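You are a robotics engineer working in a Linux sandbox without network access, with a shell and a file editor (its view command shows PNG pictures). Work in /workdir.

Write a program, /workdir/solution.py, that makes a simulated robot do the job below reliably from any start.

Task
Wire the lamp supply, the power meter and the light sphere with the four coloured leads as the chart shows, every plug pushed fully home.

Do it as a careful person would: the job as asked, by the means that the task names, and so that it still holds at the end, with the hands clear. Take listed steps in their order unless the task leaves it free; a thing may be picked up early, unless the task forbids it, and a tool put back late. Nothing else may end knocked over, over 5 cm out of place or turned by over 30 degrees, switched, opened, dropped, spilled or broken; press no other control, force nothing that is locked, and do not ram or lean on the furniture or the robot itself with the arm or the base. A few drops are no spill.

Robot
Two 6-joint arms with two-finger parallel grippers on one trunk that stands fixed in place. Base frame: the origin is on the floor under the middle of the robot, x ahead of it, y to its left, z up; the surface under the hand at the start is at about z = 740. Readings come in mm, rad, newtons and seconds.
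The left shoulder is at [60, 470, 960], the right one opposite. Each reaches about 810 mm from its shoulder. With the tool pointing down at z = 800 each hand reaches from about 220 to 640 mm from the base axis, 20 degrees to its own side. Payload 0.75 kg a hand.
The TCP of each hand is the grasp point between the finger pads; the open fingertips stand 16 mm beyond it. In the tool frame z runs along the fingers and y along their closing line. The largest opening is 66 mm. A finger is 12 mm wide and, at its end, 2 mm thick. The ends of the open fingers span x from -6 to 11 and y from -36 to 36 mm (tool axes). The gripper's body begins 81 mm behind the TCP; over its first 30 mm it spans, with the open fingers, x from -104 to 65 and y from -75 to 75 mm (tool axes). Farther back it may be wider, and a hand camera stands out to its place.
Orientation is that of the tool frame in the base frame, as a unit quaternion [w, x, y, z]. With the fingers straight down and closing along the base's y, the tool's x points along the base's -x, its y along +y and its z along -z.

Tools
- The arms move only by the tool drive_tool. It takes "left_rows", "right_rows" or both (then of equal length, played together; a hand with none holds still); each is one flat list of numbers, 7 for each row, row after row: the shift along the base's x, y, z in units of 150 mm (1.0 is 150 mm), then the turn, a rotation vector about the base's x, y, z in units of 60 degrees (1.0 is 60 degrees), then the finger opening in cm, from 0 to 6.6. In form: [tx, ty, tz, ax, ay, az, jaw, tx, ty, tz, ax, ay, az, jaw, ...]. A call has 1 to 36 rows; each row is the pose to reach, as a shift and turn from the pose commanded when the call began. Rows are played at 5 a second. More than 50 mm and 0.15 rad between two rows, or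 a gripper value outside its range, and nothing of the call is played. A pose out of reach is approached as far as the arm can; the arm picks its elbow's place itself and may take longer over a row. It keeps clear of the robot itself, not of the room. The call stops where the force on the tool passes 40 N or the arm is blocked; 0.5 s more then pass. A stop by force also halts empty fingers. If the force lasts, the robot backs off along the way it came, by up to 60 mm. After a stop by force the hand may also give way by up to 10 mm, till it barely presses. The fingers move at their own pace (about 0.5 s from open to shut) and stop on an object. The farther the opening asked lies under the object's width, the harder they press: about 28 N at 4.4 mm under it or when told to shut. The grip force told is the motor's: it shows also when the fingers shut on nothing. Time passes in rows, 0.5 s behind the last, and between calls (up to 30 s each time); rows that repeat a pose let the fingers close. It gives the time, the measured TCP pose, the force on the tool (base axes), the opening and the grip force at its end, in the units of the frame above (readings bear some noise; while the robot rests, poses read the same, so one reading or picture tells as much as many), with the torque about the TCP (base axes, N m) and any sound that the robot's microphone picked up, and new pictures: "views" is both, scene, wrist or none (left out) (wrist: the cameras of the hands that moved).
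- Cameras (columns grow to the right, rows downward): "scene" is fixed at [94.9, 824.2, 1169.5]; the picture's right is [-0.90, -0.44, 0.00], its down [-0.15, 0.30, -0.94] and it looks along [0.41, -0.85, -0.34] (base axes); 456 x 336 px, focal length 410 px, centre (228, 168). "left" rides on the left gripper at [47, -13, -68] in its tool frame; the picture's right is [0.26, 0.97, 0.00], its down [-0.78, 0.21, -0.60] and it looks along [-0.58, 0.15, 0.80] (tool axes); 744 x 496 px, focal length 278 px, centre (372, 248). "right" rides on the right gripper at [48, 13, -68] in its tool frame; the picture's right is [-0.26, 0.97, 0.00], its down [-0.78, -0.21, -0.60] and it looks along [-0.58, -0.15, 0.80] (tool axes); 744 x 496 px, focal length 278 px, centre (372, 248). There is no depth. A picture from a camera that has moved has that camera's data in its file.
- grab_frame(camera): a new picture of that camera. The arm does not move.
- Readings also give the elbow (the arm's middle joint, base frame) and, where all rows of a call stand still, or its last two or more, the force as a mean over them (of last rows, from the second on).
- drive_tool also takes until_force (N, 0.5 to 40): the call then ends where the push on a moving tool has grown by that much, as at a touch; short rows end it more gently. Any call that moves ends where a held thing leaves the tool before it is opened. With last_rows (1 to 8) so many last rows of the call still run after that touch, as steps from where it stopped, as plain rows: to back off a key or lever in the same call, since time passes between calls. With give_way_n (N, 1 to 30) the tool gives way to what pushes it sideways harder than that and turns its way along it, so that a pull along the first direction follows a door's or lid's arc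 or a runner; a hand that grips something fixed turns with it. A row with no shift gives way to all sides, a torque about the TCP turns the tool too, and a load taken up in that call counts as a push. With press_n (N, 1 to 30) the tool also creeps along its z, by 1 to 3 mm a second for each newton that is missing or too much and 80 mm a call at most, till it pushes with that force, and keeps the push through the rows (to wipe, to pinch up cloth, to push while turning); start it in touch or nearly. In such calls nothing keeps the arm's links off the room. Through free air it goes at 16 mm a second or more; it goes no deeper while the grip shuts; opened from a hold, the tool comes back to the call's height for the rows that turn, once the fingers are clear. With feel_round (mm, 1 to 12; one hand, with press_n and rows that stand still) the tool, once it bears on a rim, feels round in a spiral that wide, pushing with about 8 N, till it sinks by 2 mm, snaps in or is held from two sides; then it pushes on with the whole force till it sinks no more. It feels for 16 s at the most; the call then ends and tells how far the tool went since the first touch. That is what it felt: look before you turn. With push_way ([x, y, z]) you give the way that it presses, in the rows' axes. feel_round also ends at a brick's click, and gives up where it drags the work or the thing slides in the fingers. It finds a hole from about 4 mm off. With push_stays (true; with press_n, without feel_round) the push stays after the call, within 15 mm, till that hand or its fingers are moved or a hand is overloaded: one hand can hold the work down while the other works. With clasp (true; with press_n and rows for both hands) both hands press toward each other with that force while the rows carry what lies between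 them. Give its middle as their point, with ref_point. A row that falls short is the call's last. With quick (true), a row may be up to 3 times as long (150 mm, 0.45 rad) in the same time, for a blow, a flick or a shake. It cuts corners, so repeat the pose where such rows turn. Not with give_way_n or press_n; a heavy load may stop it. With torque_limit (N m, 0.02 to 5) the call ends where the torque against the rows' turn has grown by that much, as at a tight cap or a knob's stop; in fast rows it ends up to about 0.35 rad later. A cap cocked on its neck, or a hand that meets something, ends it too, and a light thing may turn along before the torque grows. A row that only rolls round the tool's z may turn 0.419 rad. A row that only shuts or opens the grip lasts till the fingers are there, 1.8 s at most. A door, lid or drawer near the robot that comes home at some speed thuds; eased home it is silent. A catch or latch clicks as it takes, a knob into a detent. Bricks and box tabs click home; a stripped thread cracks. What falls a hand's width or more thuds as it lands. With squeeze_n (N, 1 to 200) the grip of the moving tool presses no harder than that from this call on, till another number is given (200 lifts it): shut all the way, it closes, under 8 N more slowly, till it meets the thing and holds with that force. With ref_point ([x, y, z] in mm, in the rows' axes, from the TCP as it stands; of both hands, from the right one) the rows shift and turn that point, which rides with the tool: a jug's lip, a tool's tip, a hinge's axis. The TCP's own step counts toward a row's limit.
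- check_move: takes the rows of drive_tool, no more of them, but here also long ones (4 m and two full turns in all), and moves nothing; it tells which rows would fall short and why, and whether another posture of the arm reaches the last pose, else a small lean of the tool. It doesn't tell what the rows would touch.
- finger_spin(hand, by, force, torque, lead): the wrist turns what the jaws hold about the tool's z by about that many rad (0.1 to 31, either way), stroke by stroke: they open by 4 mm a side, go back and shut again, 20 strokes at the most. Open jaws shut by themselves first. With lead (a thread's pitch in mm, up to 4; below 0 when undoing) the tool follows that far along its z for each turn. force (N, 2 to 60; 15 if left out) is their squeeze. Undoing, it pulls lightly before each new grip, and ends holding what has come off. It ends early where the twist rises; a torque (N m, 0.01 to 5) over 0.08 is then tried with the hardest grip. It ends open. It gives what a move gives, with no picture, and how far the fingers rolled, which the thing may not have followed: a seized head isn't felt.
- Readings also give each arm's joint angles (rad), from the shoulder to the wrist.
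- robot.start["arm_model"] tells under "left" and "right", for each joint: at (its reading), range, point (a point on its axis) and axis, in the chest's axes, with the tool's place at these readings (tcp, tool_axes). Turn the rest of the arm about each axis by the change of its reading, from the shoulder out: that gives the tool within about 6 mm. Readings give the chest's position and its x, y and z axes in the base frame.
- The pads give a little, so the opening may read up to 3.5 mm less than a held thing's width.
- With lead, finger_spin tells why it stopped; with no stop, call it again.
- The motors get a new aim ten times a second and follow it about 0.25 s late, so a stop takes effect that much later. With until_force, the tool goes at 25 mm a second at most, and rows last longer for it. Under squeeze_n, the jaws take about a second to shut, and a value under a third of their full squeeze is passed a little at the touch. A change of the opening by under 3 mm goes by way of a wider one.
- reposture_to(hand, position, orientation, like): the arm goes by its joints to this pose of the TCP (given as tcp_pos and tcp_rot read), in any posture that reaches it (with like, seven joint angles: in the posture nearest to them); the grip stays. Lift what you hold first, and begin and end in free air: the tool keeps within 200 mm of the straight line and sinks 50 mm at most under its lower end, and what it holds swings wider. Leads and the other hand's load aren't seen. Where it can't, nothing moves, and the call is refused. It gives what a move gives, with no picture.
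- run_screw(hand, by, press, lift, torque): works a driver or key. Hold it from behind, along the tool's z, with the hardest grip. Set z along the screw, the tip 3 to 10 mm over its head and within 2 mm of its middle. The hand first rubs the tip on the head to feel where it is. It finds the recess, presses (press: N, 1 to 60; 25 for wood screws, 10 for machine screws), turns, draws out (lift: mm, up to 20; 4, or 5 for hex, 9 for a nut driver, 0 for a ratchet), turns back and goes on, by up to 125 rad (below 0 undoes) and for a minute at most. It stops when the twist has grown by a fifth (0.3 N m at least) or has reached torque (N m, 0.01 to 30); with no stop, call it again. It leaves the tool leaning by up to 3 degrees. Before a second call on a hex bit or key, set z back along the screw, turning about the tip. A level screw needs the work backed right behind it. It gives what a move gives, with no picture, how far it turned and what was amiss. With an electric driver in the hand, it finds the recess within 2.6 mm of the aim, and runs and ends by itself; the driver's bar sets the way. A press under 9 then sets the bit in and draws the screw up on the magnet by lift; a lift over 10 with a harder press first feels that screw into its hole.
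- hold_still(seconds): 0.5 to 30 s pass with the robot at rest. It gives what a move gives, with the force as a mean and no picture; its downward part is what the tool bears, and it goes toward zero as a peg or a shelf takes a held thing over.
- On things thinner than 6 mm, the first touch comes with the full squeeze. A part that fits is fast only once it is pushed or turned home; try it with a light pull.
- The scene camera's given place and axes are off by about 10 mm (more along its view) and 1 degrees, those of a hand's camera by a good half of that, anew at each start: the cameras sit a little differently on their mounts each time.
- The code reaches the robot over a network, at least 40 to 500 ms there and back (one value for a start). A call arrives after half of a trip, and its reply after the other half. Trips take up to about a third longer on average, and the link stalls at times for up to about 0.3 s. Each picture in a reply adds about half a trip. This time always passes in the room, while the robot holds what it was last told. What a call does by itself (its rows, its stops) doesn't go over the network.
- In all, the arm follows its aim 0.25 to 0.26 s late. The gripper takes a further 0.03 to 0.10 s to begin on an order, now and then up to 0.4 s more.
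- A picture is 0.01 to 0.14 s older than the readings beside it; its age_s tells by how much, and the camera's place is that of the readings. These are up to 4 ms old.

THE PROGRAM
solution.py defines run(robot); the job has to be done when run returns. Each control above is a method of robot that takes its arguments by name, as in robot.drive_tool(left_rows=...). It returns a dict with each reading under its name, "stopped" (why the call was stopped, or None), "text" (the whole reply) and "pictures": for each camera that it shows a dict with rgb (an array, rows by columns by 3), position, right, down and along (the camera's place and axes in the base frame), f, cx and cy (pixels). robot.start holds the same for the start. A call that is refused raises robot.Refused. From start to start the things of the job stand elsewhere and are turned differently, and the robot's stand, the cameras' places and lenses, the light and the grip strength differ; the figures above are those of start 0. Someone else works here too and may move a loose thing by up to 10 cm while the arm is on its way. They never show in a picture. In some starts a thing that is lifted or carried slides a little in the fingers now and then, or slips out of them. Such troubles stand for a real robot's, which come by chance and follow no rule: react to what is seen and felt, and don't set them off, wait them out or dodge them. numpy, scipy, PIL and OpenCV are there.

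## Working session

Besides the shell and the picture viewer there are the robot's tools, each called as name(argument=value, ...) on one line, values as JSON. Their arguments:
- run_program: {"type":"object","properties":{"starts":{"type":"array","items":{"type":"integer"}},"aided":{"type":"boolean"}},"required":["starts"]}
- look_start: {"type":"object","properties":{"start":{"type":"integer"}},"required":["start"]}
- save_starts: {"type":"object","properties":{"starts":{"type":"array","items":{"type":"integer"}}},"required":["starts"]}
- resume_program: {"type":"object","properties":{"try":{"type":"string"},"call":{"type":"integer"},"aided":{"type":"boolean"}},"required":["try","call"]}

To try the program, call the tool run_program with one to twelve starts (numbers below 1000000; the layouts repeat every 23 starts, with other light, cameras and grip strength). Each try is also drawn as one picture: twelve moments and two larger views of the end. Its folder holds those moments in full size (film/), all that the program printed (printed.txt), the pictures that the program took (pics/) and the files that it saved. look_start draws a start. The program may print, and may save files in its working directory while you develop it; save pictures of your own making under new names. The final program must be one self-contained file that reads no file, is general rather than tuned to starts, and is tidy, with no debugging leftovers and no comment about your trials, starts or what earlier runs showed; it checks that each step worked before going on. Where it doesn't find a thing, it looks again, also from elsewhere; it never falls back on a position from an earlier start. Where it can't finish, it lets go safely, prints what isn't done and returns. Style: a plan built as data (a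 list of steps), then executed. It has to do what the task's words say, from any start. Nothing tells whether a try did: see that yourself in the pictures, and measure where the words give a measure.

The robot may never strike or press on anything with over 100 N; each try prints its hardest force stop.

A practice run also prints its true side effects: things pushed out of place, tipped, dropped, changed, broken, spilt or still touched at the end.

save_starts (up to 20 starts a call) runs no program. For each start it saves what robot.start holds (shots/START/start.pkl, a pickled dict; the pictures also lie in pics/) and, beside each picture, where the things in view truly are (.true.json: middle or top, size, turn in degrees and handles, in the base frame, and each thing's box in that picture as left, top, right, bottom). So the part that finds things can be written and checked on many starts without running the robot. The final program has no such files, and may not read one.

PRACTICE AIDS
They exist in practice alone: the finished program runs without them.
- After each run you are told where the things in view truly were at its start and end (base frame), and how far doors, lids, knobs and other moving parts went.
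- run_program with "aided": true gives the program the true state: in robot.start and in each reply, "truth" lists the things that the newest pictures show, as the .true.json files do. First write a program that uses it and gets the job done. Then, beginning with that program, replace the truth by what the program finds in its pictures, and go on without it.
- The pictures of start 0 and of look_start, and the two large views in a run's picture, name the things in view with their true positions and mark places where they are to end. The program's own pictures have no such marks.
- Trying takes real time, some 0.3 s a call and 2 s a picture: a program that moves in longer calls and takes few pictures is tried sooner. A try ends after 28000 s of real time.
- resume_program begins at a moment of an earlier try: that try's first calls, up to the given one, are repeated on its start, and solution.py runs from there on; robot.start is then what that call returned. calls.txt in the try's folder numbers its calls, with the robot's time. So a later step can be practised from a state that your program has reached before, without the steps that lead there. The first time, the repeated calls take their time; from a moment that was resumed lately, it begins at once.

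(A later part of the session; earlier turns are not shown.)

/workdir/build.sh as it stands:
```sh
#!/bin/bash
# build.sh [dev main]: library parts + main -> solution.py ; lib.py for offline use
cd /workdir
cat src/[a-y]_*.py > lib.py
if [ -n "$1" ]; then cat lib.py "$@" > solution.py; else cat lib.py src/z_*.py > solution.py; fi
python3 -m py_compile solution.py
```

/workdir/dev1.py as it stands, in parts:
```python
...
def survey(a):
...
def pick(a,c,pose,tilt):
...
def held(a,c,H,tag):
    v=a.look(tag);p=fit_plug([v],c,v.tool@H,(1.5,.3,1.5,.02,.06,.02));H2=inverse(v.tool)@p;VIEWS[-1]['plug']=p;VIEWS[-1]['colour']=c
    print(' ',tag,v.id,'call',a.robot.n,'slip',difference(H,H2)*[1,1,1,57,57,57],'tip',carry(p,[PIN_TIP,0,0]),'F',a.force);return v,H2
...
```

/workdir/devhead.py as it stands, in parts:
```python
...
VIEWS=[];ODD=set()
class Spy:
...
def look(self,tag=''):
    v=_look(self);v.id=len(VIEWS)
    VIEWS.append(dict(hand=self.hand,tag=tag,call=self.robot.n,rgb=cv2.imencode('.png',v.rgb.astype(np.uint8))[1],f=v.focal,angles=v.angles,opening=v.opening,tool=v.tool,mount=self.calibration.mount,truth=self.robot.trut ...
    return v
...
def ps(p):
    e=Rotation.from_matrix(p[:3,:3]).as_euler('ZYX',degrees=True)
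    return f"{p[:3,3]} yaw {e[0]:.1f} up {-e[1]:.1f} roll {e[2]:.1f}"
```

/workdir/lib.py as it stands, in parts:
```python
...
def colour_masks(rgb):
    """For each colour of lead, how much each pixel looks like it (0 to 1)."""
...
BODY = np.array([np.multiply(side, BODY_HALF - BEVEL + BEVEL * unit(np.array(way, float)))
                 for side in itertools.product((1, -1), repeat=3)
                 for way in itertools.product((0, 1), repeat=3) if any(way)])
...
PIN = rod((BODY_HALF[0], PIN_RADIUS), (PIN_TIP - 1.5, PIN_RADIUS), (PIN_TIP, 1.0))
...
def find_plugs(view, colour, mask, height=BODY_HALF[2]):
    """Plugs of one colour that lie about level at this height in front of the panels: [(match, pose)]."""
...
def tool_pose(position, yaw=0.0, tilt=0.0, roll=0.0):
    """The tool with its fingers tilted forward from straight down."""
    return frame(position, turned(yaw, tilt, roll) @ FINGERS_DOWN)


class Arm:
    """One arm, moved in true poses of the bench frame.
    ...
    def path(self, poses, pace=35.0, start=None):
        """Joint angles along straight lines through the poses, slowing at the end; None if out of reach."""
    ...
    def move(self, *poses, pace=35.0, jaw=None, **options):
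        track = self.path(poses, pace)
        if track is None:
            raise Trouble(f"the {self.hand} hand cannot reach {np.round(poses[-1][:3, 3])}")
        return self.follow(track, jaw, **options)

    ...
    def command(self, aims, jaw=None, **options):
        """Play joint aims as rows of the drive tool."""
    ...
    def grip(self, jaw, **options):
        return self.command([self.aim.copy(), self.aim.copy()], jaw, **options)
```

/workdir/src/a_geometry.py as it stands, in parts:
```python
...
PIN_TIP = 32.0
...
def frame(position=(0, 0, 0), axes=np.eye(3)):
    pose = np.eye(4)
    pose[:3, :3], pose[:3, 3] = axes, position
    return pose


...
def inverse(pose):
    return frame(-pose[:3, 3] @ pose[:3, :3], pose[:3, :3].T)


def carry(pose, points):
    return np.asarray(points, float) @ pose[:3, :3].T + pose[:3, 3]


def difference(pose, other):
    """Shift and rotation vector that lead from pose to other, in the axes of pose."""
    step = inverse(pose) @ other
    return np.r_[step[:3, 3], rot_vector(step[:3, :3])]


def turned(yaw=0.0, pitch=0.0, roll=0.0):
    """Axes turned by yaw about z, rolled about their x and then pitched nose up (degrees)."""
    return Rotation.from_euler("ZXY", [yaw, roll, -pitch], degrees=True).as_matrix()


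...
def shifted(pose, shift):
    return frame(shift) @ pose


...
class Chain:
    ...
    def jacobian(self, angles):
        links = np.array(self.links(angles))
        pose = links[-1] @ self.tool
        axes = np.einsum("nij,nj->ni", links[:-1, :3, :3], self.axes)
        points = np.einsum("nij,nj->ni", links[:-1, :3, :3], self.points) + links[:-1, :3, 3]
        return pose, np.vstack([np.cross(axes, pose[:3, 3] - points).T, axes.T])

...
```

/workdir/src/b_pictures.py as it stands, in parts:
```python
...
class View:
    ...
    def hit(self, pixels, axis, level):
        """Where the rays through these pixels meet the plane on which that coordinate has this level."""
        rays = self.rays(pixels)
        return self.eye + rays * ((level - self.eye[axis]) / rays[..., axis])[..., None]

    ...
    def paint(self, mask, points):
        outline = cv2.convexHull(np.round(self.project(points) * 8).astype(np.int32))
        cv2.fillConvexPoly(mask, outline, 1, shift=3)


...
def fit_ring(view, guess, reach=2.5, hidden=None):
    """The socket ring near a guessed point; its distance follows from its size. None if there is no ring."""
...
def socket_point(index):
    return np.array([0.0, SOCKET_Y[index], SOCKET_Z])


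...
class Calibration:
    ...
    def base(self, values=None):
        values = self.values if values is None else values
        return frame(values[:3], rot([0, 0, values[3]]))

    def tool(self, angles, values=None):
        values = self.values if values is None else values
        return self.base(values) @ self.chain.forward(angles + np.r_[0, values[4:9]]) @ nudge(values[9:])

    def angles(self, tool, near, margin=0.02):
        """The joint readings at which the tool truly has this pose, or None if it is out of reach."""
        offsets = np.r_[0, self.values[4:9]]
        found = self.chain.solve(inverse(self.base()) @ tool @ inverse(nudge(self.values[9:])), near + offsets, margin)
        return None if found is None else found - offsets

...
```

```bash
cd /workdir && cat src/c_plugs.py && cat devhead.py dev1.py
```

```text
# ---------------------------------------------------------------- plugs

COLOURS = ("red", "black", "yellow", "blue")


def contrast_image(rgb, colour):
    """An image that rises from a plug of this colour to whatever lies round it."""
    if colour == "black":
        return 14 * (2 * np.sqrt(rgb[..., 1] + 5) - np.sqrt(rgb[..., 0] + 5))
    return rgb ** 2 / 255 @ np.float32({"red": (-1, 1, 0), "yellow": (-1, 0, 1), "blue": (0, 1, -1)}[colour])


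def colour_masks(rgb):
    """For each colour of lead, how much each pixel looks like it (0 to 1)."""
    red, green, blue = np.moveaxis(cv2.GaussianBlur(rgb, (0, 0), 0.6), -1, 0)

    def over(a, b, low, high):
        return np.clip(((a - b) / (a + b + 30) - low) / (high - low), 0, 1)

    masks = {"yellow": over(np.minimum(red, green), blue, 0.06, 0.16) * over(2 * green, red + blue, 0.0, 0.03),
             "blue": over(blue, np.maximum(red, green), 0.02, 0.10) * over(blue, red, 0.08, 0.16)}
    masks["red"] = over(red, green, 0.06, 0.16) * (1 - masks["yellow"])
    table = cv2.medianBlur(green.astype(np.uint8), 101).astype(np.float32)
    grey = (1 - over(green, red, 0.05, 0.13)) * over(np.maximum(table, 140), green, -0.02, 0.06)
    dark = np.clip((70 - np.maximum(green, red)) / 20, 0, 1) * (1 - over(green, red, 0.2, 0.32))
    masks["black"] = np.maximum(grey, dark) * np.clip(1 - 2 * sum(masks.values()), 0, 1)
    return masks


def rod(*stations):
    """Points round the x axis, at (x, radius) stations."""
    turn = np.linspace(0, 2 * np.pi, 16, endpoint=False)
    return np.array([(x, radius * np.cos(a), radius * np.sin(a)) for x, radius in stations for a in turn])


BEVEL = 2.2
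BODY = np.array([np.multiply(side, BODY_HALF - BEVEL + BEVEL * unit(np.array(way, float)))
                 for side in itertools.product((1, -1), repeat=3)
                 for way in itertools.product((0, 1), repeat=3) if any(way)])
RELIEF = rod((-BODY_HALF[0], 4.4), (RELIEF_END, 2.7))
PIN = rod((BODY_HALF[0], PIN_RADIUS), (PIN_TIP - 1.5, PIN_RADIUS), (PIN_TIP, 1.0))
CABLE_STUB = rod((RELIEF_END, CABLE_RADIUS), (RELIEF_END - 12, CABLE_RADIUS + 1))


def hull_of(view, pose, solid):
    pixels = view.project(carry(pose, solid))
    order = cv2.convexHull(pixels.astype(np.float32), returnPoints=False)[:, 0]
    sides = np.roll(pixels[order], -1, 0) - pixels[order]
    return solid[order], pixels[order], sides


def plug_outline(view, pose, counts=(44, 20)):
    """Points of a plug that make its outline in this view (plug frame), and the outward normals there (pixels)."""
    hulls = [hull_of(view, pose, solid) for solid in (BODY, RELIEF, PIN, CABLE_STUB)]
    outline = []
    for part, count in enumerate(counts):
        corners, _, sides = hulls[part]
        ends = np.r_[0, np.cumsum(np.linalg.norm(sides, axis=1))]
        at = np.interp((np.arange(count) + 0.5) / count * ends[-1], ends, np.arange(len(ends)))
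        side, share = at.astype(int) % len(corners), (at % 1)[:, None]
        points = corners[side] * (1 - share) + np.roll(corners, -1, 0)[side] * share
        normals = unit(sides[side])[:, ::-1] * [1, -1]
        beside = view.project(carry(pose, points)) + normals
        free = np.ones(count, bool)
        for other, (_, pixels, edges) in enumerate(hulls):
            if other != part:
                free &= ((beside[:, None] - pixels) * unit(edges)[:, ::-1] * [1, -1]).sum(2).max(1) > 0.7
        outline.append((points[free], normals[free]))
    return [np.concatenate(column) for column in zip(*outline)]


def plug_match(view, mask, pose):
    """The share of a plug's outline that has its colour inside and not outside, and the share that is in sight."""
    points, normals = plug_outline(view, pose)
    pixels = view.project(carry(pose, points))
    gap = max(2.2, 1.5 * view.focal / np.linalg.norm(pose[:3, 3] - view.eye))
    seen = view.sees(pixels + gap * normals) & view.sees(pixels - gap * normals)
    fits = sample(mask, pixels - gap * normals) - sample(mask, pixels + gap * normals) > 0.35
    return (fits & seen).sum() / max(seen.sum(), 1), seen.mean()


def fit_plug(views, colour, pose, spread, reaches=(3.0, 2.0, 1.2, 1.0)):
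    """Lay a plug's outline on the edges in the pictures. The spread is how far it may leave the given pose."""
    images = [contrast_image(view.rgb, colour) for view in views]
    error = np.zeros(6)
    for reach in reaches:
        now = pose @ nudge(error)
        rows, wanted = [np.diag(1 / np.array(spread))], [-error / spread]
        for view, image in zip(views, images):
            scale = view.focal / np.linalg.norm(now[:3, 3] - view.eye)
            points, normals = plug_outline(view, now)
            pixels = view.project(carry(now, points))
            offset, before, after = find_edges(image, pixels, normals, max(reach * scale, 1.5))
            edge = pixels + normals * offset[:, None]
            good = view.sees(edge + 2 * normals) & view.sees(edge - normals) & (after - before > 10)
            weight = good / 0.7 / np.sqrt(1 + (offset / max(0.4 * reach * scale, 0.7)) ** 4)
            slopes = [((view.project(carry(pose @ nudge(error + step), points)) - pixels) * normals).sum(1) / 1e-4
                      for step in np.eye(6) * 1e-4]
            rows.append(np.transpose(slopes) * weight[:, None])
            wanted.append(offset * weight)
        error += np.linalg.lstsq(np.vstack(rows), np.concatenate(wanted), rcond=None)[0]
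    return pose @ nudge(error)


LYING_SPREAD = (6, 6, 1.5, 0.1, 0.05, 0.3)
TRIALS = [frame(axes=turned(yaw)) @ frame((x, y, 0)) for yaw in range(0, 360, 10) for x in range(-12, 13, 3)
          for y in (-4, -2, 0, 2, 4)]
INSIDE = [(x, y, 0) for x in (-13, -6, 0, 6, 10, 13) for y in (-4.5, 4.5)] + [(x, 0, 0) for x in range(-45, -17, 4)]
OUTSIDE = ([(x, y, 0) for x in range(-12, 13, 8) for y in (-11, 11)] + [(x, y, 0) for x in (19, 23) for y in (-5, 5)]
           + [(x, y, 0) for x in (-20, -25) for y in (-8, 8)] + [(x, 0, 0) for x in (36, 40, 44)])
TRIAL_INSIDE, TRIAL_OUTSIDE = (np.array([carry(trial, points) for trial in TRIALS]) for points in (INSIDE, OUTSIDE))


def cable_share(view, mask, pose, side):
    """How much cable of the mask's colour leaves the plug's rear (side -1) or lies before its pin (side 1)."""
    fan = [[(side * x, slope * (x - 27), 0) for x in range(36, 52, 3)] for slope in np.linspace(-0.5, 0.5, 11)]
    return sample(mask * view.clear, view.project(carry(pose, fan))).mean(1).max()


def find_plugs(view, colour, mask, height=BODY_HALF[2]):
    """Plugs of one colour that lie about level at this height in front of the panels: [(match, pose)]."""
    grid = np.stack(np.meshgrid(np.arange(-400.0, -5), np.arange(-400.0, 400) + view.eye[1], [height],
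                                indexing="ij"), -1)[:, :, 0]
    flat = sample(mask * view.clear, view.project(grid)) > 0.5
    depth = cv2.GaussianBlur(cv2.distanceTransform(flat.astype(np.uint8), cv2.DIST_L2, 5), (0, 0), 2.5)
    peaks = (depth == cv2.dilate(depth, np.ones((21, 21)))) & (depth > 3.8) & (depth < 18)
    found, known = [], mask * view.clear + 0.4 * (1 - view.clear)
    for seed in grid[peaks]:
        if unit(view.eye - seed)[2] < 0.3:
            continue
        outside = np.minimum(*(sample(known, view.project(seed + TRIAL_OUTSIDE + [0, 0, z])) for z in (-5, 5)))
        scores = sample(known, view.project(seed + TRIAL_INSIDE)).mean(1) - outside.mean(1)
        if scores.max() < 0.55:
            continue
        pose = fit_plug([view], colour, shifted(TRIALS[scores.argmax()], seed), LYING_SPREAD)
        match, seen = plug_match(view, mask, pose)
        tail = cable_share(view, mask, pose, -1) - cable_share(view, mask, pose, 1)
        if match > 0.55 and seen > 0.7:
            found.append((match * seen * (0.85 + 0.15 * tail), pose))
    return distinct(found)


def distinct(found, apart=14):
    """The best of the (match, pose) entries, no two of them in one place."""
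    kept = []
    for match, pose in sorted(found, key=lambda entry: -entry[0]):
        if all(np.linalg.norm(carry(inverse(other), pose[:3, 3]) * [0.5, 1.2, 0.5]) > apart for _, other in kept):
            kept.append((match, pose))
    return kept


# ---- dev
import pickle,time,traceback
np.set_printoptions(precision=1,suppress=True,linewidth=200)
VIEWS=[];ODD=set()
class Spy:
    def __init__(s,r):
        s.r=r;s.start=r.start;s.Refused=r.Refused;s.n=0;s.truth=r.start.get('truth');s.base=set(r.start)|{'taken','truth','left_mean force','right_mean force'}
    def __getattr__(s,k):
        def f(**a):
            rep=getattr(s.r,k)(**a);s.n+=1
            if rep.get('truth'): s.truth=rep['truth']
            odd={k:rep[k] for k in rep if k not in s.base and 'allow a turn' not in k}
            if odd or rep.get('stopped'): print('      call',s.n,'stopped:',rep.get('stopped'),odd)
            return rep
        return f
_look=Arm.look
def look(self,tag=''):
    v=_look(self);v.id=len(VIEWS)
    VIEWS.append(dict(hand=self.hand,tag=tag,call=self.robot.n,rgb=cv2.imencode('.png',v.rgb.astype(np.uint8))[1],f=v.focal,angles=v.angles,opening=v.opening,tool=v.tool,mount=self.calibration.mount,truth=self.robot.truth,base=self.calibration.base(),force=self.force))
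    return v
Arm.look=look
def ps(p):
    e=Rotation.from_matrix(p[:3,:3]).as_euler('ZYX',degrees=True)
    return f"{p[:3,3]} yaw {e[0]:.1f} up {-e[1]:.1f} roll {e[2]:.1f}"
def grip_pose(tilt,back=3.,high=0.):
    R=turned(0,tilt)@FINGERS_DOWN
    low=R@[8.3,0,16];mid=R@[3.4,0,12]
    return frame([-back-mid[0],0,-5.0+high-low[2]],R)
def survey(a):
    V=[];cal=a.calibration
    for k,(p,yaw,tilt) in enumerate([((340,130,900),0,42),((-150,90,120),-15,25),((-130,220,110),15,30),((-160,170,190),0,0)]):
        if k==0: a.move(cal.base()@tool_pose((p[0],a.side*p[1],p[2]),yaw,tilt))
        else: a.move(tool_pose((p[0],a.side*p[1],p[2]),a.side*yaw,tilt))
        v=a.look('cal');V.append(v)
        if k in(0,3): cal.mount=fit_mount(V,a.told_mount);v.clear=None;cal.place(v)
        R=find_rings(v);m=name_rings(v,R) if k==0 else match_rings(v,R,25)
        print(a.hand,'cal',sorted(m),cal.add(v,m) if m else None)
    cal.place(v);print(cal.values[:3]);return v
def pick(a,c,pose,tilt):
    G=grip_pose(tilt)
    for up,jaw in((45,50),(16,32)):
        flat=frame(pose[:3,3],turned(heading(pose)))
        a.move(shifted(flat@G,(0,0,up+25)),shifted(flat@G,(0,0,up)),jaw=jaw) if up>20 else a.move(shifted(flat@G,(0,0,up)),jaw=jaw,pace=15)
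        v=a.look('pick');M=colour_masks(v.rgb)[c];F=find_plugs(v,c,M)
        q,pose=min(F,key=lambda e:np.linalg.norm(e[1][:3,3]-pose[:3,3]));print(' plug',v.id,round(q,2),ps(pose),'tool err',(a.tool-shifted(flat@G,(0,0,up)))[:3,3])
    flat=frame(pose[:3,3],turned(heading(pose)))
    a.move(flat@G,pace=8);print(' down err',(a.tool-flat@G)[:3,3],a.force)
    v=a.look('down');pose=fit_plug([v],c,pose,(3,3,2,.05,.03,.1));print(' plug',v.id,ps(pose),plug_match(v,colour_masks(v.rgb)[c],pose),'in grip',ps(G@inverse(v.tool)@pose))
    d=difference(inverse(G),inverse(v.tool)@pose);H=inverse(G)@nudge(d*[1,0,1,0,1,0])
    a.grip(0);print(' width',a.opening,a.force)
    a.move(shifted(a.tool,(-10,0,40)),pace=15)
    return H
def held(a,c,H,tag):
    v=a.look(tag);p=fit_plug([v],c,v.tool@H,(1.5,.3,1.5,.02,.06,.02));H2=inverse(v.tool)@p;VIEWS[-1]['plug']=p;VIEWS[-1]['colour']=c
    print(' ',tag,v.id,'call',a.robot.n,'slip',difference(H,H2)*[1,1,1,57,57,57],'tip',carry(p,[PIN_TIP,0,0]),'F',a.force);return v,H2
def insert(a,c,H,k,roll=0,off=(0,0)):
    v,H=held(a,c,H,'lift');S=socket_point(k)
    goal=lambda gap:frame(S-[PIN_TIP+gap,-off[0],-off[1]],turned(0,0,roll))@inverse(H)
    for gap in(30,12,4):
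        a.move(goal(gap),pace=25 if gap>20 else 6)
        v,H=held(a,c,H,f'gap{gap}');hid=np.zeros(v.rgb.shape[:2],np.uint8)
        for so in(BODY,PIN): v.paint(hid,carry(v.tool@H,so))
        r=fit_ring(v,S,4,cv2.dilate(hid,np.ones((5,5))))
        if r: S=v.hit(r.pixel,0,0.);print('     ring',S,r.point,round(r.share,2))
    before=a.tool
    way=a.calibration.base()[0,:3]
    rep=a.command([a.aim.copy() for _ in range(10)],press_n=15,feel_round=4,push_way=[float(x) for x in way]);a.aim=a.angles.copy()
    print('  pushed',(a.tool-before)[:3,3],rep['time_s']);v,H=held(a,c,H,'pushed')
    a.robot.grab_frame(camera='scene')
    print([ (t['centre'],t['yaw'],t['tilt']) for t in a.robot.truth if t['name']==c+' plug'])
    a.grip(28);v,H=held(a,c,H,'open')
    a.move(a.tool@frame((0,0,-35)),pace=12);a.look('off')
def run(robot):
    robot=Spy(robot)
    try:
        L,R=Arm(robot,'left'),Arm(robot,'right')
        R.move(R.calibration.base()@tool_pose((330,-380,1000),0,10))
        v=survey(L)
        for c,k,tilt,pickmax in(('red',0,20,1),('red',2,20,0),('black',1,20,1)):
            F=find_plugs(v,c,colour_masks(v.rgb)[c]);print(c,[(round(q,2),ps(p)) for q,p in F])
            p=max([p for q,p in F],key=lambda p:p[1,3]*(1 if pickmax else -1))
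            H=pick(L,c,p,tilt);insert(L,c,H,k)
            L.move(tool_pose((-130,150 if k==0 else 270,170),0,0),jaw=66);v=L.look('over')
    except Exception: traceback.print_exc()
    finally:
        pickle.dump(VIEWS,open('views.pkl','wb'));print(' '*3000)
```

View /workdir/start0/pics/000_scene.png

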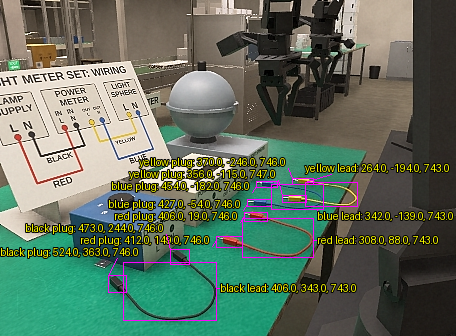

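```bash
cd /workdir && cat vv.py show.py t_plug.py t_cal.py t_mask.py; ls runs runs/005_start0; cat runs/005_start0/printed.txt | cut -c1-220 | head -80
```

```text
import pickle,sys
from lib import *
np.set_printoptions(precision=1,suppress=True,linewidth=200)
_c={}
def load(run):
    if run not in _c:
        _c.clear();_c[run]=pickle.load(open(f'runs/{run}/views.pkl','rb'))
    return _c[run]
def mk(d):
    v=View(dict(rgb=cv2.imdecode(d['rgb'],1),f=d['f'],cx=372,cy=248),d['angles'],d['opening']);v.settle(d['tool'],d['mount']);v.d=d;return v
def draw(v,poses=(),sc=1,centre=None,size=None,label='',pts=()):
    im=v.rgb.astype(np.uint8)
    c=np.array([371.5,247.5]) if centre is None else np.array(centre);W,H=size or (int(744*sc),int(496*sc))
    A=np.array([[-sc,0,W/2+sc*c[0]],[0,-sc,H/2+sc*c[1]]]);im=cv2.warpAffine(im,A,(W,H),flags=cv2.INTER_CUBIC)
    dot=lambda u,col:cv2.circle(im,tuple(np.round(A@np.r_[u,1]).astype(int)),1,col,-1)
    for p in poses:
        for u in v.project(carry(p,plug_outline(v,p)[0])): dot(u,(255,255,255) if v.sees(u) else (255,0,255))
        dot(v.project(carry(p,[PIN_TIP,0,0])),(0,255,255))
    for u in pts: dot(u,(255,255,0))
    cv2.putText(im,label,(3,14),0,0.45,(255,255,0),1);return im
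def sheet(ims,cols,out='tmp/m.png'):
    ims=list(ims)
    while len(ims)%cols: ims.append(ims[0]*0)
    cv2.imwrite(out,np.vstack([np.hstack(ims[i:i+cols]) for i in range(0,len(ims),cols)])[...,::-1])
if __name__=='__main__':
    # vv.py run cols scale ids...   scale>1: crop round the fingertips
    D=load(sys.argv[1]);sc=float(sys.argv[3]);ims=[]
    for i in sys.argv[4:]:
        if '_start' in i: D=load(i);continue
        d=D[int(i)];v=mk(d)
        ims.append(draw(v,[d['plug']] if 'plug' in d else d.get('plugs',[]),sc,*((v.project(carry(v.tool,[-2,0,12])),(int(150*sc),int(170*sc))) if sc>1 else (None,None)),label=f"{i} {d['tag']}"))
    sheet(ims,int(sys.argv[2]))
import sys,cv2,numpy as np
# usage: show.py out cols scale files...   (hand pictures are turned upright)
out,cols,sc=sys.argv[1],int(sys.argv[2]),float(sys.argv[3])
ims=[]
for f in sys.argv[4:]:
    crop=None
    if '@' in f: f,c=f.split('@'); crop=[int(v) for v in c.split(',')]
    im=cv2.imread(f)
    if f.endswith('left.png') or f.endswith('right.png'): im=im[::-1,::-1].copy()
    if crop: im=im[crop[1]:crop[3],crop[0]:crop[2]]
    im=cv2.resize(im,None,fx=sc,fy=sc,interpolation=cv2.INTER_CUBIC if sc>1 else cv2.INTER_AREA)
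    cv2.putText(im,f.split('/')[-1][:-4],(3,14),0,0.45,(0,255,255),1)
    ims.append(im)
H=max(i.shape[0] for i in ims);W=max(i.shape[1] for i in ims)
rows=(len(ims)+cols-1)//cols
M=np.zeros((rows*H,cols*W,3),np.uint8)
for k,i in enumerate(ims): M[k//cols*H:k//cols*H+i.shape[0],k%cols*W:k%cols*W+i.shape[1]]=i
cv2.imwrite(out,M)
from t_cal import *
EE={c:[] for c in COLOURS};RR={c:[] for c in COLOURS}
for s in(0,3,13):
    for h in HANDS:
        cal,V,L=calib(s,h,False)
        B={0:[-510,0,-740],3:[-508,-50,-740],13:[-558,-50,-740]}[s]
        T=[(t['name'].split()[0],np.array(t['centre'])+B,t['yaw']+90) for t in L[0][1]['truth'] if 'plug' in t['name']]
        E={c:[] for c in COLOURS};miss=[];false=[];t0=time.time()
        for k,v in enumerate(V):
            M=colour_masks(v.rgb)
            for c in COLOURS:
                F=find_plugs(v,c,M[c])
                for q,p in F:
                    d=[(np.linalg.norm(p[:3,3]-x),i) for i,(cc,x,y) in enumerate(T) if cc==c];dd,i=min(d);dy=(heading(p)-T[i][2]+180)%360-180
                    if dd>12 or abs(dy)>15: false.append((k,c,round(float(q),2),round(dd),round(dy)))
                    else:
                        E[c].append(np.r_[p[:3,3]-T[i][1],dy,q]);D=np.linalg.norm(p[:3,3]-v.eye)
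                        if D<230:
                            p=fit_plug([v],c,frame([*p[:2,3],6.5],turned(T[i][2])),(6,6,.01,1e-4,1e-4,.1));P,N=plug_outline(v,p)
                            o=find_edges(contrast_image(v.rgb,c),v.project(carry(p,P)),N,2)[0];RR[c].append(np.c_[P[:,0],o*D/278])
                for cc,x,y in T:
                    if cc==c and v.sees(v.project(carry(frame(x,turned(y)),np.r_[BODY,RELIEF]))).all() and unit(v.eye-x)[2]>0.33 and not any(np.linalg.norm(p[:3,3]-x)<12 for q,p in F): miss.append((k,c))
        print(s,h,'miss',miss,'false',false,round((time.time()-t0)/len(V),2))
        for c in COLOURS: EE[c]+=E[c]
for c in COLOURS:
    print('   ',c,len(EE[c]),np.mean(EE[c],0),np.std(EE[c],0))
    A=np.concatenate(RR[c]);x=A[:,0]
    print('        resid mm: front',np.median(A[x>13.6,1]).round(2),'side',np.median(A[abs(x)<13,1]).round(2),'rear',np.median(A[(x<-13.6)&(x>-15.01),1]).round(2),'cone',np.median(A[(x<-15.1)&(x>-21),1]).round(2),np.median(A[(x<-21)&(x>-26.9),1]).round(2))
import pickle,time
from lib import *
from xlib import quat
np.set_printoptions(precision=2,suppress=True,linewidth=200)
def campose(p): return frame(p['position'],Rotation.from_matrix(np.array([p['right'],p['down'],p['along']]).T).as_matrix())
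def calib(s,h,verbose=True,use=None):
    L=pickle.load(open(f'runs/004_start{s}/log.pkl','rb'));st=L[0][1]
    ch=Chain(st,h);told=inverse(frame(st[h+'_tcp_pos'],quat(st[h+'_tcp_rot'])))@campose(st['pictures'][h])
    V=[View(r['pictures'][h],ch.sharpen(r[h+'_joint angles'],campose(r['pictures'][h])@inverse(told)),r[h+'_grip_width']) for t,r,c in L if t in('look','start') and h in r['pictures']]
    t0=time.time();m=fit_mount(V[:2],told);cal=Calibration(ch,m)
    if verbose: print(s,h,'mount',m[:3,3]-told[:3,3],rot_vector(m[:3,:3]@told[:3,:3].T)*1000,round(time.time()-t0,2))
    out=[]
    for k,v in enumerate(V[1:]):
        if k==8: continue
        cal.place(v);t0=time.time();R=find_rings(v);nm=name_rings(v,R)
        mt=match_rings(v,R,25) if cal.sightings else nm
        pre=np.mean([np.linalg.norm(np.cross(socket_point(i)-v.eye,unit(v.rays(r.pixel)))) for i,r in mt.items()]) if mt else -1
        e=cal.add(v,mt) if mt and (use is None or k in use) else -1
        out.append(f"{len(R)}/{''.join(map(str,sorted(nm)))}/{''.join(map(str,sorted(mt)))} {pre:.1f} {e:.2f}")
    if verbose: print(' | '.join(out));print('   ',cal.values[:3],cal.values[3:9]*1000,cal.values[9:12],cal.values[12:]*1000,round(time.time()-t0,2),'foot',np.mean(np.concatenate([cal.misses(x,cal.values)[3*len(x[1]):] for x in cal.sightings])).round(2),'size',np.mean(np.concatenate([cal.misses(x,cal.values)[2*len(x[1]):3*len(x[1])] for x in cal.sightings])).round(2))
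    for v in V: cal.place(v)
    return cal,V,L
if __name__=='__main__':
    for s in(0,3,13):
        for h in HANDS: cal,V,L=calib(s,h)
    ims=[]
    V0=calib(0,'left',False)[1]
    for v in (V[0],V[1],V[11],V[8],V0[1],V0[2]):
        im=v.rgb.copy();im[v.clear<1]+=[50,0,0];im=im.clip(0,255).astype(np.uint8)
        t=np.linspace(0,6.28,60)
        for u in v.project(np.c_[140+95*np.cos(t),-250+95*np.sin(t),180+0*t]): cv2.circle(im,tuple(u.round().astype(int)),1,(255,0,255),-1)
        for r in find_rings(v): cv2.circle(im,tuple(r.pixel.round().astype(int)),14,(255,255,0) if r.red else (0,255,255),1);print(r.point,end='')
        print()
        ims.append(im[::-1,::-1,::-1])
    cv2.imwrite('tmp/m.png',np.vstack([np.hstack(ims[:2]),np.hstack(ims[2:4]),np.hstack(ims[4:])]))
from t_cal import *
def mvis(rgb):
    M=colour_masks(rgb)
    return (M['red'][...,None]*[255,0,0]+M['yellow'][...,None]*[255,255,0]+M['blue'][...,None]*[0,80,255]+M['black'][...,None]*[255,255,255]).clip(0,255)
if __name__=='__main__':
  rows=[]
  for s,h,k in((0,'left',4),(3,'left',4),(3,'right',4)):
    v=calib(s,h,False)[1][k]
    rows.append(np.hstack([v.rgb[::-1,::-1],mvis(v.rgb)[::-1,::-1]])[200:])
  cv2.imwrite('tmp/m.png',np.vstack(rows)[...,::-1].astype(np.uint8))
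runs:
003_start0
004_start0
004_start13
004_start3
005_start0
006_start0

runs/005_start0:
calls.txt
film
film.png
pics
printed.txt
solution.py
views.pkl
left cal [1, 2, 3, 4, 5] 0.2527930334760353
left cal [2, 3] 0.23694822971640883
left cal [0, 1, 2] 0.2627562001874519
left cal [0, 1] 0.25891630914022357
[-502.6    0.8 -741.4]
red [(np.float64(1.0), '[-103.1   20.3    6.6] yaw -1.4 up 0.7 roll -3.6'), (np.float64(1.0), '[-96.9 149.1   5.6] yaw -3.0 up -1.1 roll 1.9')]
 plug 4 0.95 [-96.4 148.8   4. ] yaw -2.4 up 1.5 roll 0.8 tool err [-4.8  3.  -1.7]
 plug 5 1.0 [-97.8 148.5   4.8] yaw -2.5 up 1.9 roll 2.2 tool err [-1.7  1.2 -0.3]
 down err [-0.5 -1.8  2.2] [-2.4  3.6  3.7]
 plug 6 [-96.8 148.4   3.9] yaw -3.1 up 3.4 roll 1.6 (np.float64(0.9777777777777777), np.float64(1.0)) in grip [ 1.6  2.  -3.2] yaw 0.0 up 3.1 roll 1.8
 width 12.1 [-3.5  4.2  2.6]
  lift 7 call 18 slip [-0.9 -0.1  1.8  0.5 -1.1 -1.8] tip [-78.5 146.5  45.9] F [ 4.2 -5.1 -5.7]
  gap30 8 call 20 slip [-0.2 -0.1  0.2  0.3  0.2 -0.2] tip [-33.8 265.6  43.5] F [ 3.4 -3.7 -5.8]
     ring [  0.  265.   40.9] [ -1.8 264.8  41.9] 0.54
  gap12 9 call 22 slip [0.1 0.  0.  0.4 0.1 0.1] tip [-12.8 264.6  41.9] F [-6.8  3.2  1.8]
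     ring [  0.  265.3  41.4] [ -1.3 265.1  42.2] 0.54
  gap4 10 call 24 slip [0.  0.  0.1 0.1 0.3 0.2] tip [ -5.  264.8  41.5] F [-5.4  3.2  1.9]
     ring [  0.  265.4  41.3] [ -2.7 265.   43.1] 0.52
      call 25 stopped: stopped in row 10 (left hand): it sank and bears again, or is held from two sides; the commanded pose is now the measured one {'the left tool went since the first touch': [11.5, 0.7, -0.1], 'stoppe
  pushed [15.9 -0.8  0.4] 29.0
  pushed 11 call 26 slip [-0.3  0.   0.6  0.1 -4.4  1.2] tip [ 10.2 264.5  43.9] F [-13.4   5.1   3.9]
[([488.0, 264.0, 785.0], -88.0, 89), ([409.0, 22.0, 746.0], -138.0, 90)]
  open 12 call 29 slip [-1.   0.4 -0.3  0.6 -0.2 -1.2] tip [  9.8 264.6  43.8] F [ 0.7 -0.4  0.6]
red [(np.float64(1.0), '[-98.8  25.2   5.4] yaw -49.5 up 0.1 roll -2.4')]
 plug 15 0.95 [-98.7  24.4   5.3] yaw -49.2 up 1.1 roll 1.8 tool err [-2.1  2.8 -5.8]
 plug 16 1.0 [-98.7  24.3   5.5] yaw -49.1 up 1.4 roll 3.2 tool err [ 0.6  1.  -3.5]
 down err [-0.9  3.  -1.2] [-4.8  7.  13.9]
 plug 17 [-98.   23.8   4.8] yaw -49.3 up 2.5 roll 2.8 (np.float64(1.0), np.float64(1.0)) in grip [ 3.6 -1.4  0.7] yaw 0.3 up 3.4 roll 2.6
 width 11.9 [-2.9  2.1 13.2]
  lift 18 call 42 slip [-1.2 -0.1  0.7  0.  -1.6 -1.1] tip [-92.1  -1.9  40.4] F [ 6.2 -8.4 -5.6]
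  gap30 19 call 44 slip [-0.2 -0.1  0.2  0.  -0.  -0.4] tip [-26.7  83.3  43.6] F [-3.7  4.5  1.4]
     ring [ 0.  84.7 42.7] [-1.7 84.5 43.6] 0.67
  gap12 20 call 46 slip [-0.1 -0.   0.1  0.1 -0.1 -0. ] tip [-9.9 83.2 42.5] F [-6.4  7.8  2.3]
     ring [-0.  84.7 42.6] [-1.5 84.5 43.5] 0.58
  gap4 21 call 48 slip [ 0.1 -0.   0.   0.   0.3  0. ] tip [-1.8 82.1 42. ] F [-5.5  5.9  1.3]
     ring [ 0.  84.9 43. ] [-1.4 84.6 43.9] 0.67
      call 49 stopped: stopped in row 10 (left hand): it sank and bears again, or is held from two sides; the commanded pose is now the measured one {'the left tool went since the first touch': [7.9, -3.2, 6.6], 'stopped
  pushed [ 8.3 -7.6  4.9] 62.0
  pushed 22 call 50 slip [-2.6  0.2  3.6 -0.6 -2.  -1. ] tip [ 3.4 70.1 49.6] F [-14.7   1.9   0.8]
[([488.0, 265.0, 785.0], -89.0, 90), ([479.0, 74.0, 784.0], -95.0, 60)]
  open 23 call 53 slip [-1.   0.2  0.9 -0.2 -0.8  0.6] tip [ 2.6 70.6 50.9] F [ 2.3 -2.8  0.6]
black [(np.float64(0.91), '[-36.5 246.6   6.1] yaw 156.6 up 0.4 roll -7.0')]
Traceback (most recent call last):
  File "solution.py", line 806, in run
    H=pick(L,c,p,tilt);insert(L,c,H,k)
  File "solution.py", line 767, in pick
    a.move(shifted(flat@G,(0,0,up+25)),shifted(flat@G,(0,0,up)),jaw=jaw) if up>20 else a.move(shifted(flat@G,(0,0,up)),jaw=jaw,pace=15)
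    ~~~~~~^^^^^^^^^^^^^^^^^^^^^^^^^^^^^^^^^^^^^^^^^^^^^^^^^^^^^^^^^^^^^^
  File "solution.py", line 687, in move
    raise Trouble(f"the {self.hand} hand cannot reach {np.round(poses[-1][:3, 3])}")
<run_path>.Trouble: the left hand cannot reach [-33. 245.  64.]
                                                                                                                                                                                                                            
```

```bash
cd /workdir && python3 vv.py 005_start0 3 0.7 3 5 6 10 13 14 && cp tmp/m.png tmp/m1.png && python3 vv.py 005_start0 4 2.6 8 10 11 12
```

```text
(no output)
```

View /workdir/tmp/m1.png

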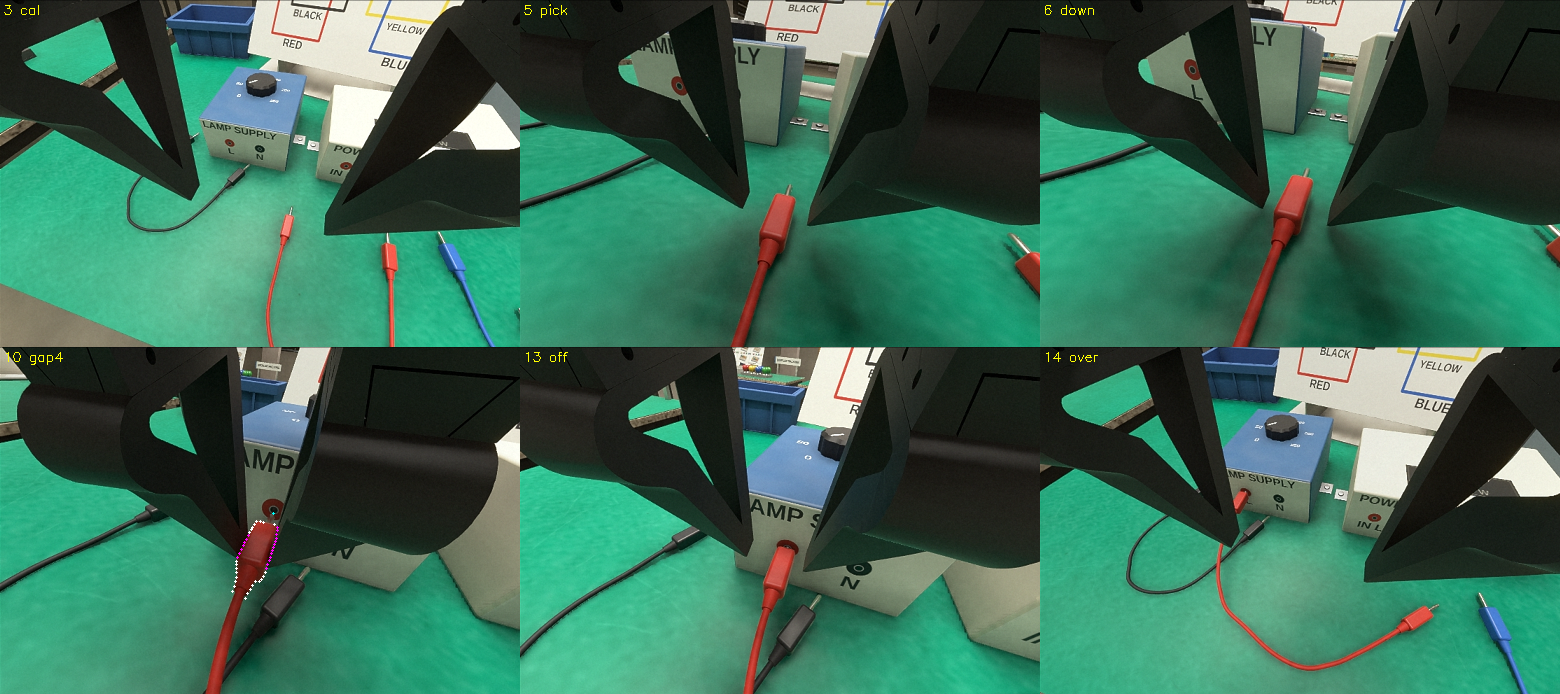

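View /workdir/tmp/m.png

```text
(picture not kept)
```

```bash
cd /workdir && sed -i "s/'left_mean force','right_mean force'}/'left_mean force','right_mean force','stops so far'}/" devhead.py && sed -n '1,/^def insert/p' dev1.py | sed '$d' > devpick.py && cat > dev3.py <<'EOF'
STIFF=np.array([80,220,300,70,150,60.])*1000
def stroke(a,poses,pace=5,force=0.,way=(1,0,0),at=None):
    """straight path from poses[0] on, with friction lead from the path itself"""
    q=a.calibration.angles(poses[0],a.angles,-0.01)
    track=[q]+a.path(poses[1:],pace,q)
    return track
def ring_of(a,v,H,S):
    hid=np.zeros(v.rgb.shape[:2],np.uint8)
    for so in(BODY,PIN): v.paint(hid,carry(v.tool@H,so))
    r=fit_ring(v,S,3,cv2.dilate(hid,np.ones((5,5))))
    return (v.hit(r.pixel,0,0.),r) if r else (S,None)
def load(a,H,F):
    pose,J=a.chain.jacobian(a.angles)
    Fb=a.calibration.base()[:3,:3].T@F
    r=pose[:3,:3]@carry(H,[15,0,0])
    return J.T@np.r_[Fb,np.cross(r,Fb)]/STIFF
def tr(a,c,k): return [(t['centre'],t['yaw'],t['tilt']) for t in a.robot.truth if t['name']==c+' plug' and t['centre'][2]>760]
def insert(a,c,H,k,roll=0,tests=()):
    v,H=held(a,c,H,'lift');S=socket_point(k);C=np.zeros(3)
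    goal=lambda gap,off=(0,0):frame(S+C-[PIN_TIP+gap,-off[0],-off[1]],turned(0,0,roll))@inverse(H)
    a.move(goal(40),goal(20),pace=20);v,H=held(a,c,H,'gap20');S,r=ring_of(a,v,H,S)
    for n in range(5):
        a.move(goal(18),goal(4),pace=6);v,H=held(a,c,H,'gap4');S,r=ring_of(a,v,H,S)
        e=S-[4,0,0]-carry(v.tool@H,[PIN_TIP,0,0]);print('     ring',S,r and r.point,'err',e,ps(v.tool@H))
        if np.linalg.norm(e[1:])<.45 and abs(e[0])<1.5: break
        C+=e
    for off in tests:
        a.move(goal(18,off),goal(4,off),pace=6);e=carry(a.tool@H,[PIN_TIP,0,0])-S;F0=a.force
        t=a.path([shifted(a.tool,(-e[0]+5,0,0))],3);d=a.aim-a.angles;a.command([q+d for q in t])
        print('  test',off,'before',e,'after',carry(a.tool@H,[PIN_TIP,0,0])-S,'dF',a.force-F0);v,H=held(a,c,H,f'test{off}')
        a.move(shifted(a.tool,(-12,0,0)),pace=5)
    if tests:
        a.move(goal(18),goal(4),pace=6)
    e=carry(a.tool@H,[PIN_TIP,0,0])-S;F0=a.force;T0=a.tool;d=a.aim-a.angles;print('  start',e,'lead',d*1000)
    t=a.path([shifted(a.tool,(-e[0]+6,0,0))],3);a.command([q+d for q in t])
    print('  in',carry(a.tool@H,[PIN_TIP,0,0])-S,'dF',a.force-F0);v,H=held(a,c,H,'in')
    for F in(4,8,12,16,20,24,28,32):
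        x=carry(a.tool@H,[PIN_TIP,0,0])[0]
        q=a.calibration.angles(shifted(T0,(-e[0]+min(x+3,18),0,0)),a.angles,-.01)
        aim=q+d+load(a,H,np.array([F,0,0.]))
        rep=a.command([(a.aim+aim)/2,aim,aim,aim]);v,H=held(a,c,H,f'F{F}')
        print('  push',F,'dF',a.force-F0,'tool',difference(T0,a.tool)*[1,1,1,57,57,57],ps(v.tool@H),tr(a,c,k),[x for x in rep if 'sound' in x])
        if rep['stopped']: break
    a.command([a.angles.copy()]*2);v,H=held(a,c,H,'relax')
    a.grip(28);v,H=held(a,c,H,'open');print(tr(a,c,k))
    a.move(a.tool@frame((0,0,-35)),pace=12);a.look('off')
def run(robot):
    robot=Spy(robot)
    try:
        L,R=Arm(robot,'left'),Arm(robot,'right')
        R.move(R.calibration.base()@tool_pose((330,-380,1000),0,10))
        v=survey(L)
        for c,k,tilt,pickmax,tests in(('red',0,25,1,()),('red',2,25,0,[(1,0),(-1,0),(0,1),(0,-1),(1.8,0),(-1.8,0),(0,1.8),(0,-1.8),(2.6,0),(-2.6,0),(0,2.6),(0,-2.6)])):
            F=find_plugs(v,c,colour_masks(v.rgb)[c]);print(c,[(round(q,2),ps(p)) for q,p in F])
            p=max([p for q,p in F],key=lambda p:p[1,3]*(1 if pickmax else -1))
            H=pick(L,c,p,tilt);insert(L,c,H,k,tests=tests)
            L.move(tool_pose((-130,150 if k==0 else 270,170),0,0),jaw=66);v=L.look('over')
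    except Exception: traceback.print_exc()
    finally:
        pickle.dump(VIEWS,open('views.pkl','wb'));print(' '*3000)
EOF
./build.sh devhead.py devpick.py dev3.py
```

```text
(no output)
```

run_program(starts=[0], aided=true)

```text
start 0: the program ran to its end; ended at 163 s after 172 calls; force stops 0; side effects: none; picture: runs/007_start0/film.png
truly, at the start (base frame, mm): red lead middle [308.0, 88.0, 743.0]; red plug middle [412.0, 149.0, 746.0], turned -92.0 degrees; red plug middle [406.0, 19.0, 746.0], turned -92.0 degrees; black lead middle [406.0, 343.0, 743.0]; black plug middle [524.0, 363.0, 746.0], turned -113.0 degrees; black plug middle [473.0, 244.0, 746.0], turned -113.0 degrees; yellow lead middle [264.0, -194.0, 743.0]; yellow plug middle [356.0, -115.0, 747.0], turned -81.0 degrees; yellow plug middle [370.0, -246.0, 746.0], turned -82.0 degrees; blue lead middle [342.0, -139.0, 743.0]; blue plug middle [427.0, -54.0, 746.0], turned -78.0 degrees; blue plug middle [454.0, -182.0, 746.0], turned -78.0 degrees
truly, at the end (base frame, mm): red lead middle [390.0, 166.0, 756.0]; red plug middle [474.0, 277.0, 747.0], turned -70.0 degrees; red plug middle [492.0, 85.0, 785.0], turned -90.0 degrees; black lead middle [406.0, 343.0, 743.0]; black plug middle [524.0, 363.0, 746.0], turned -113.0 degrees; black plug middle [474.0, 244.0, 746.0], turned -112.0 degrees; yellow lead middle [264.0, -194.0, 743.0]; yellow plug middle [356.0, -115.0, 747.0], turned -81.0 degrees; yellow plug middle [370.0, -246.0, 746.0], turned -82.0 degrees; blue lead middle [342.0, -139.0, 743.0]; blue plug middle [427.0, -54.0, 746.0], turned -78.0 degrees; blue plug middle [454.0, -182.0, 746.0], turned -78.0 degrees
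```

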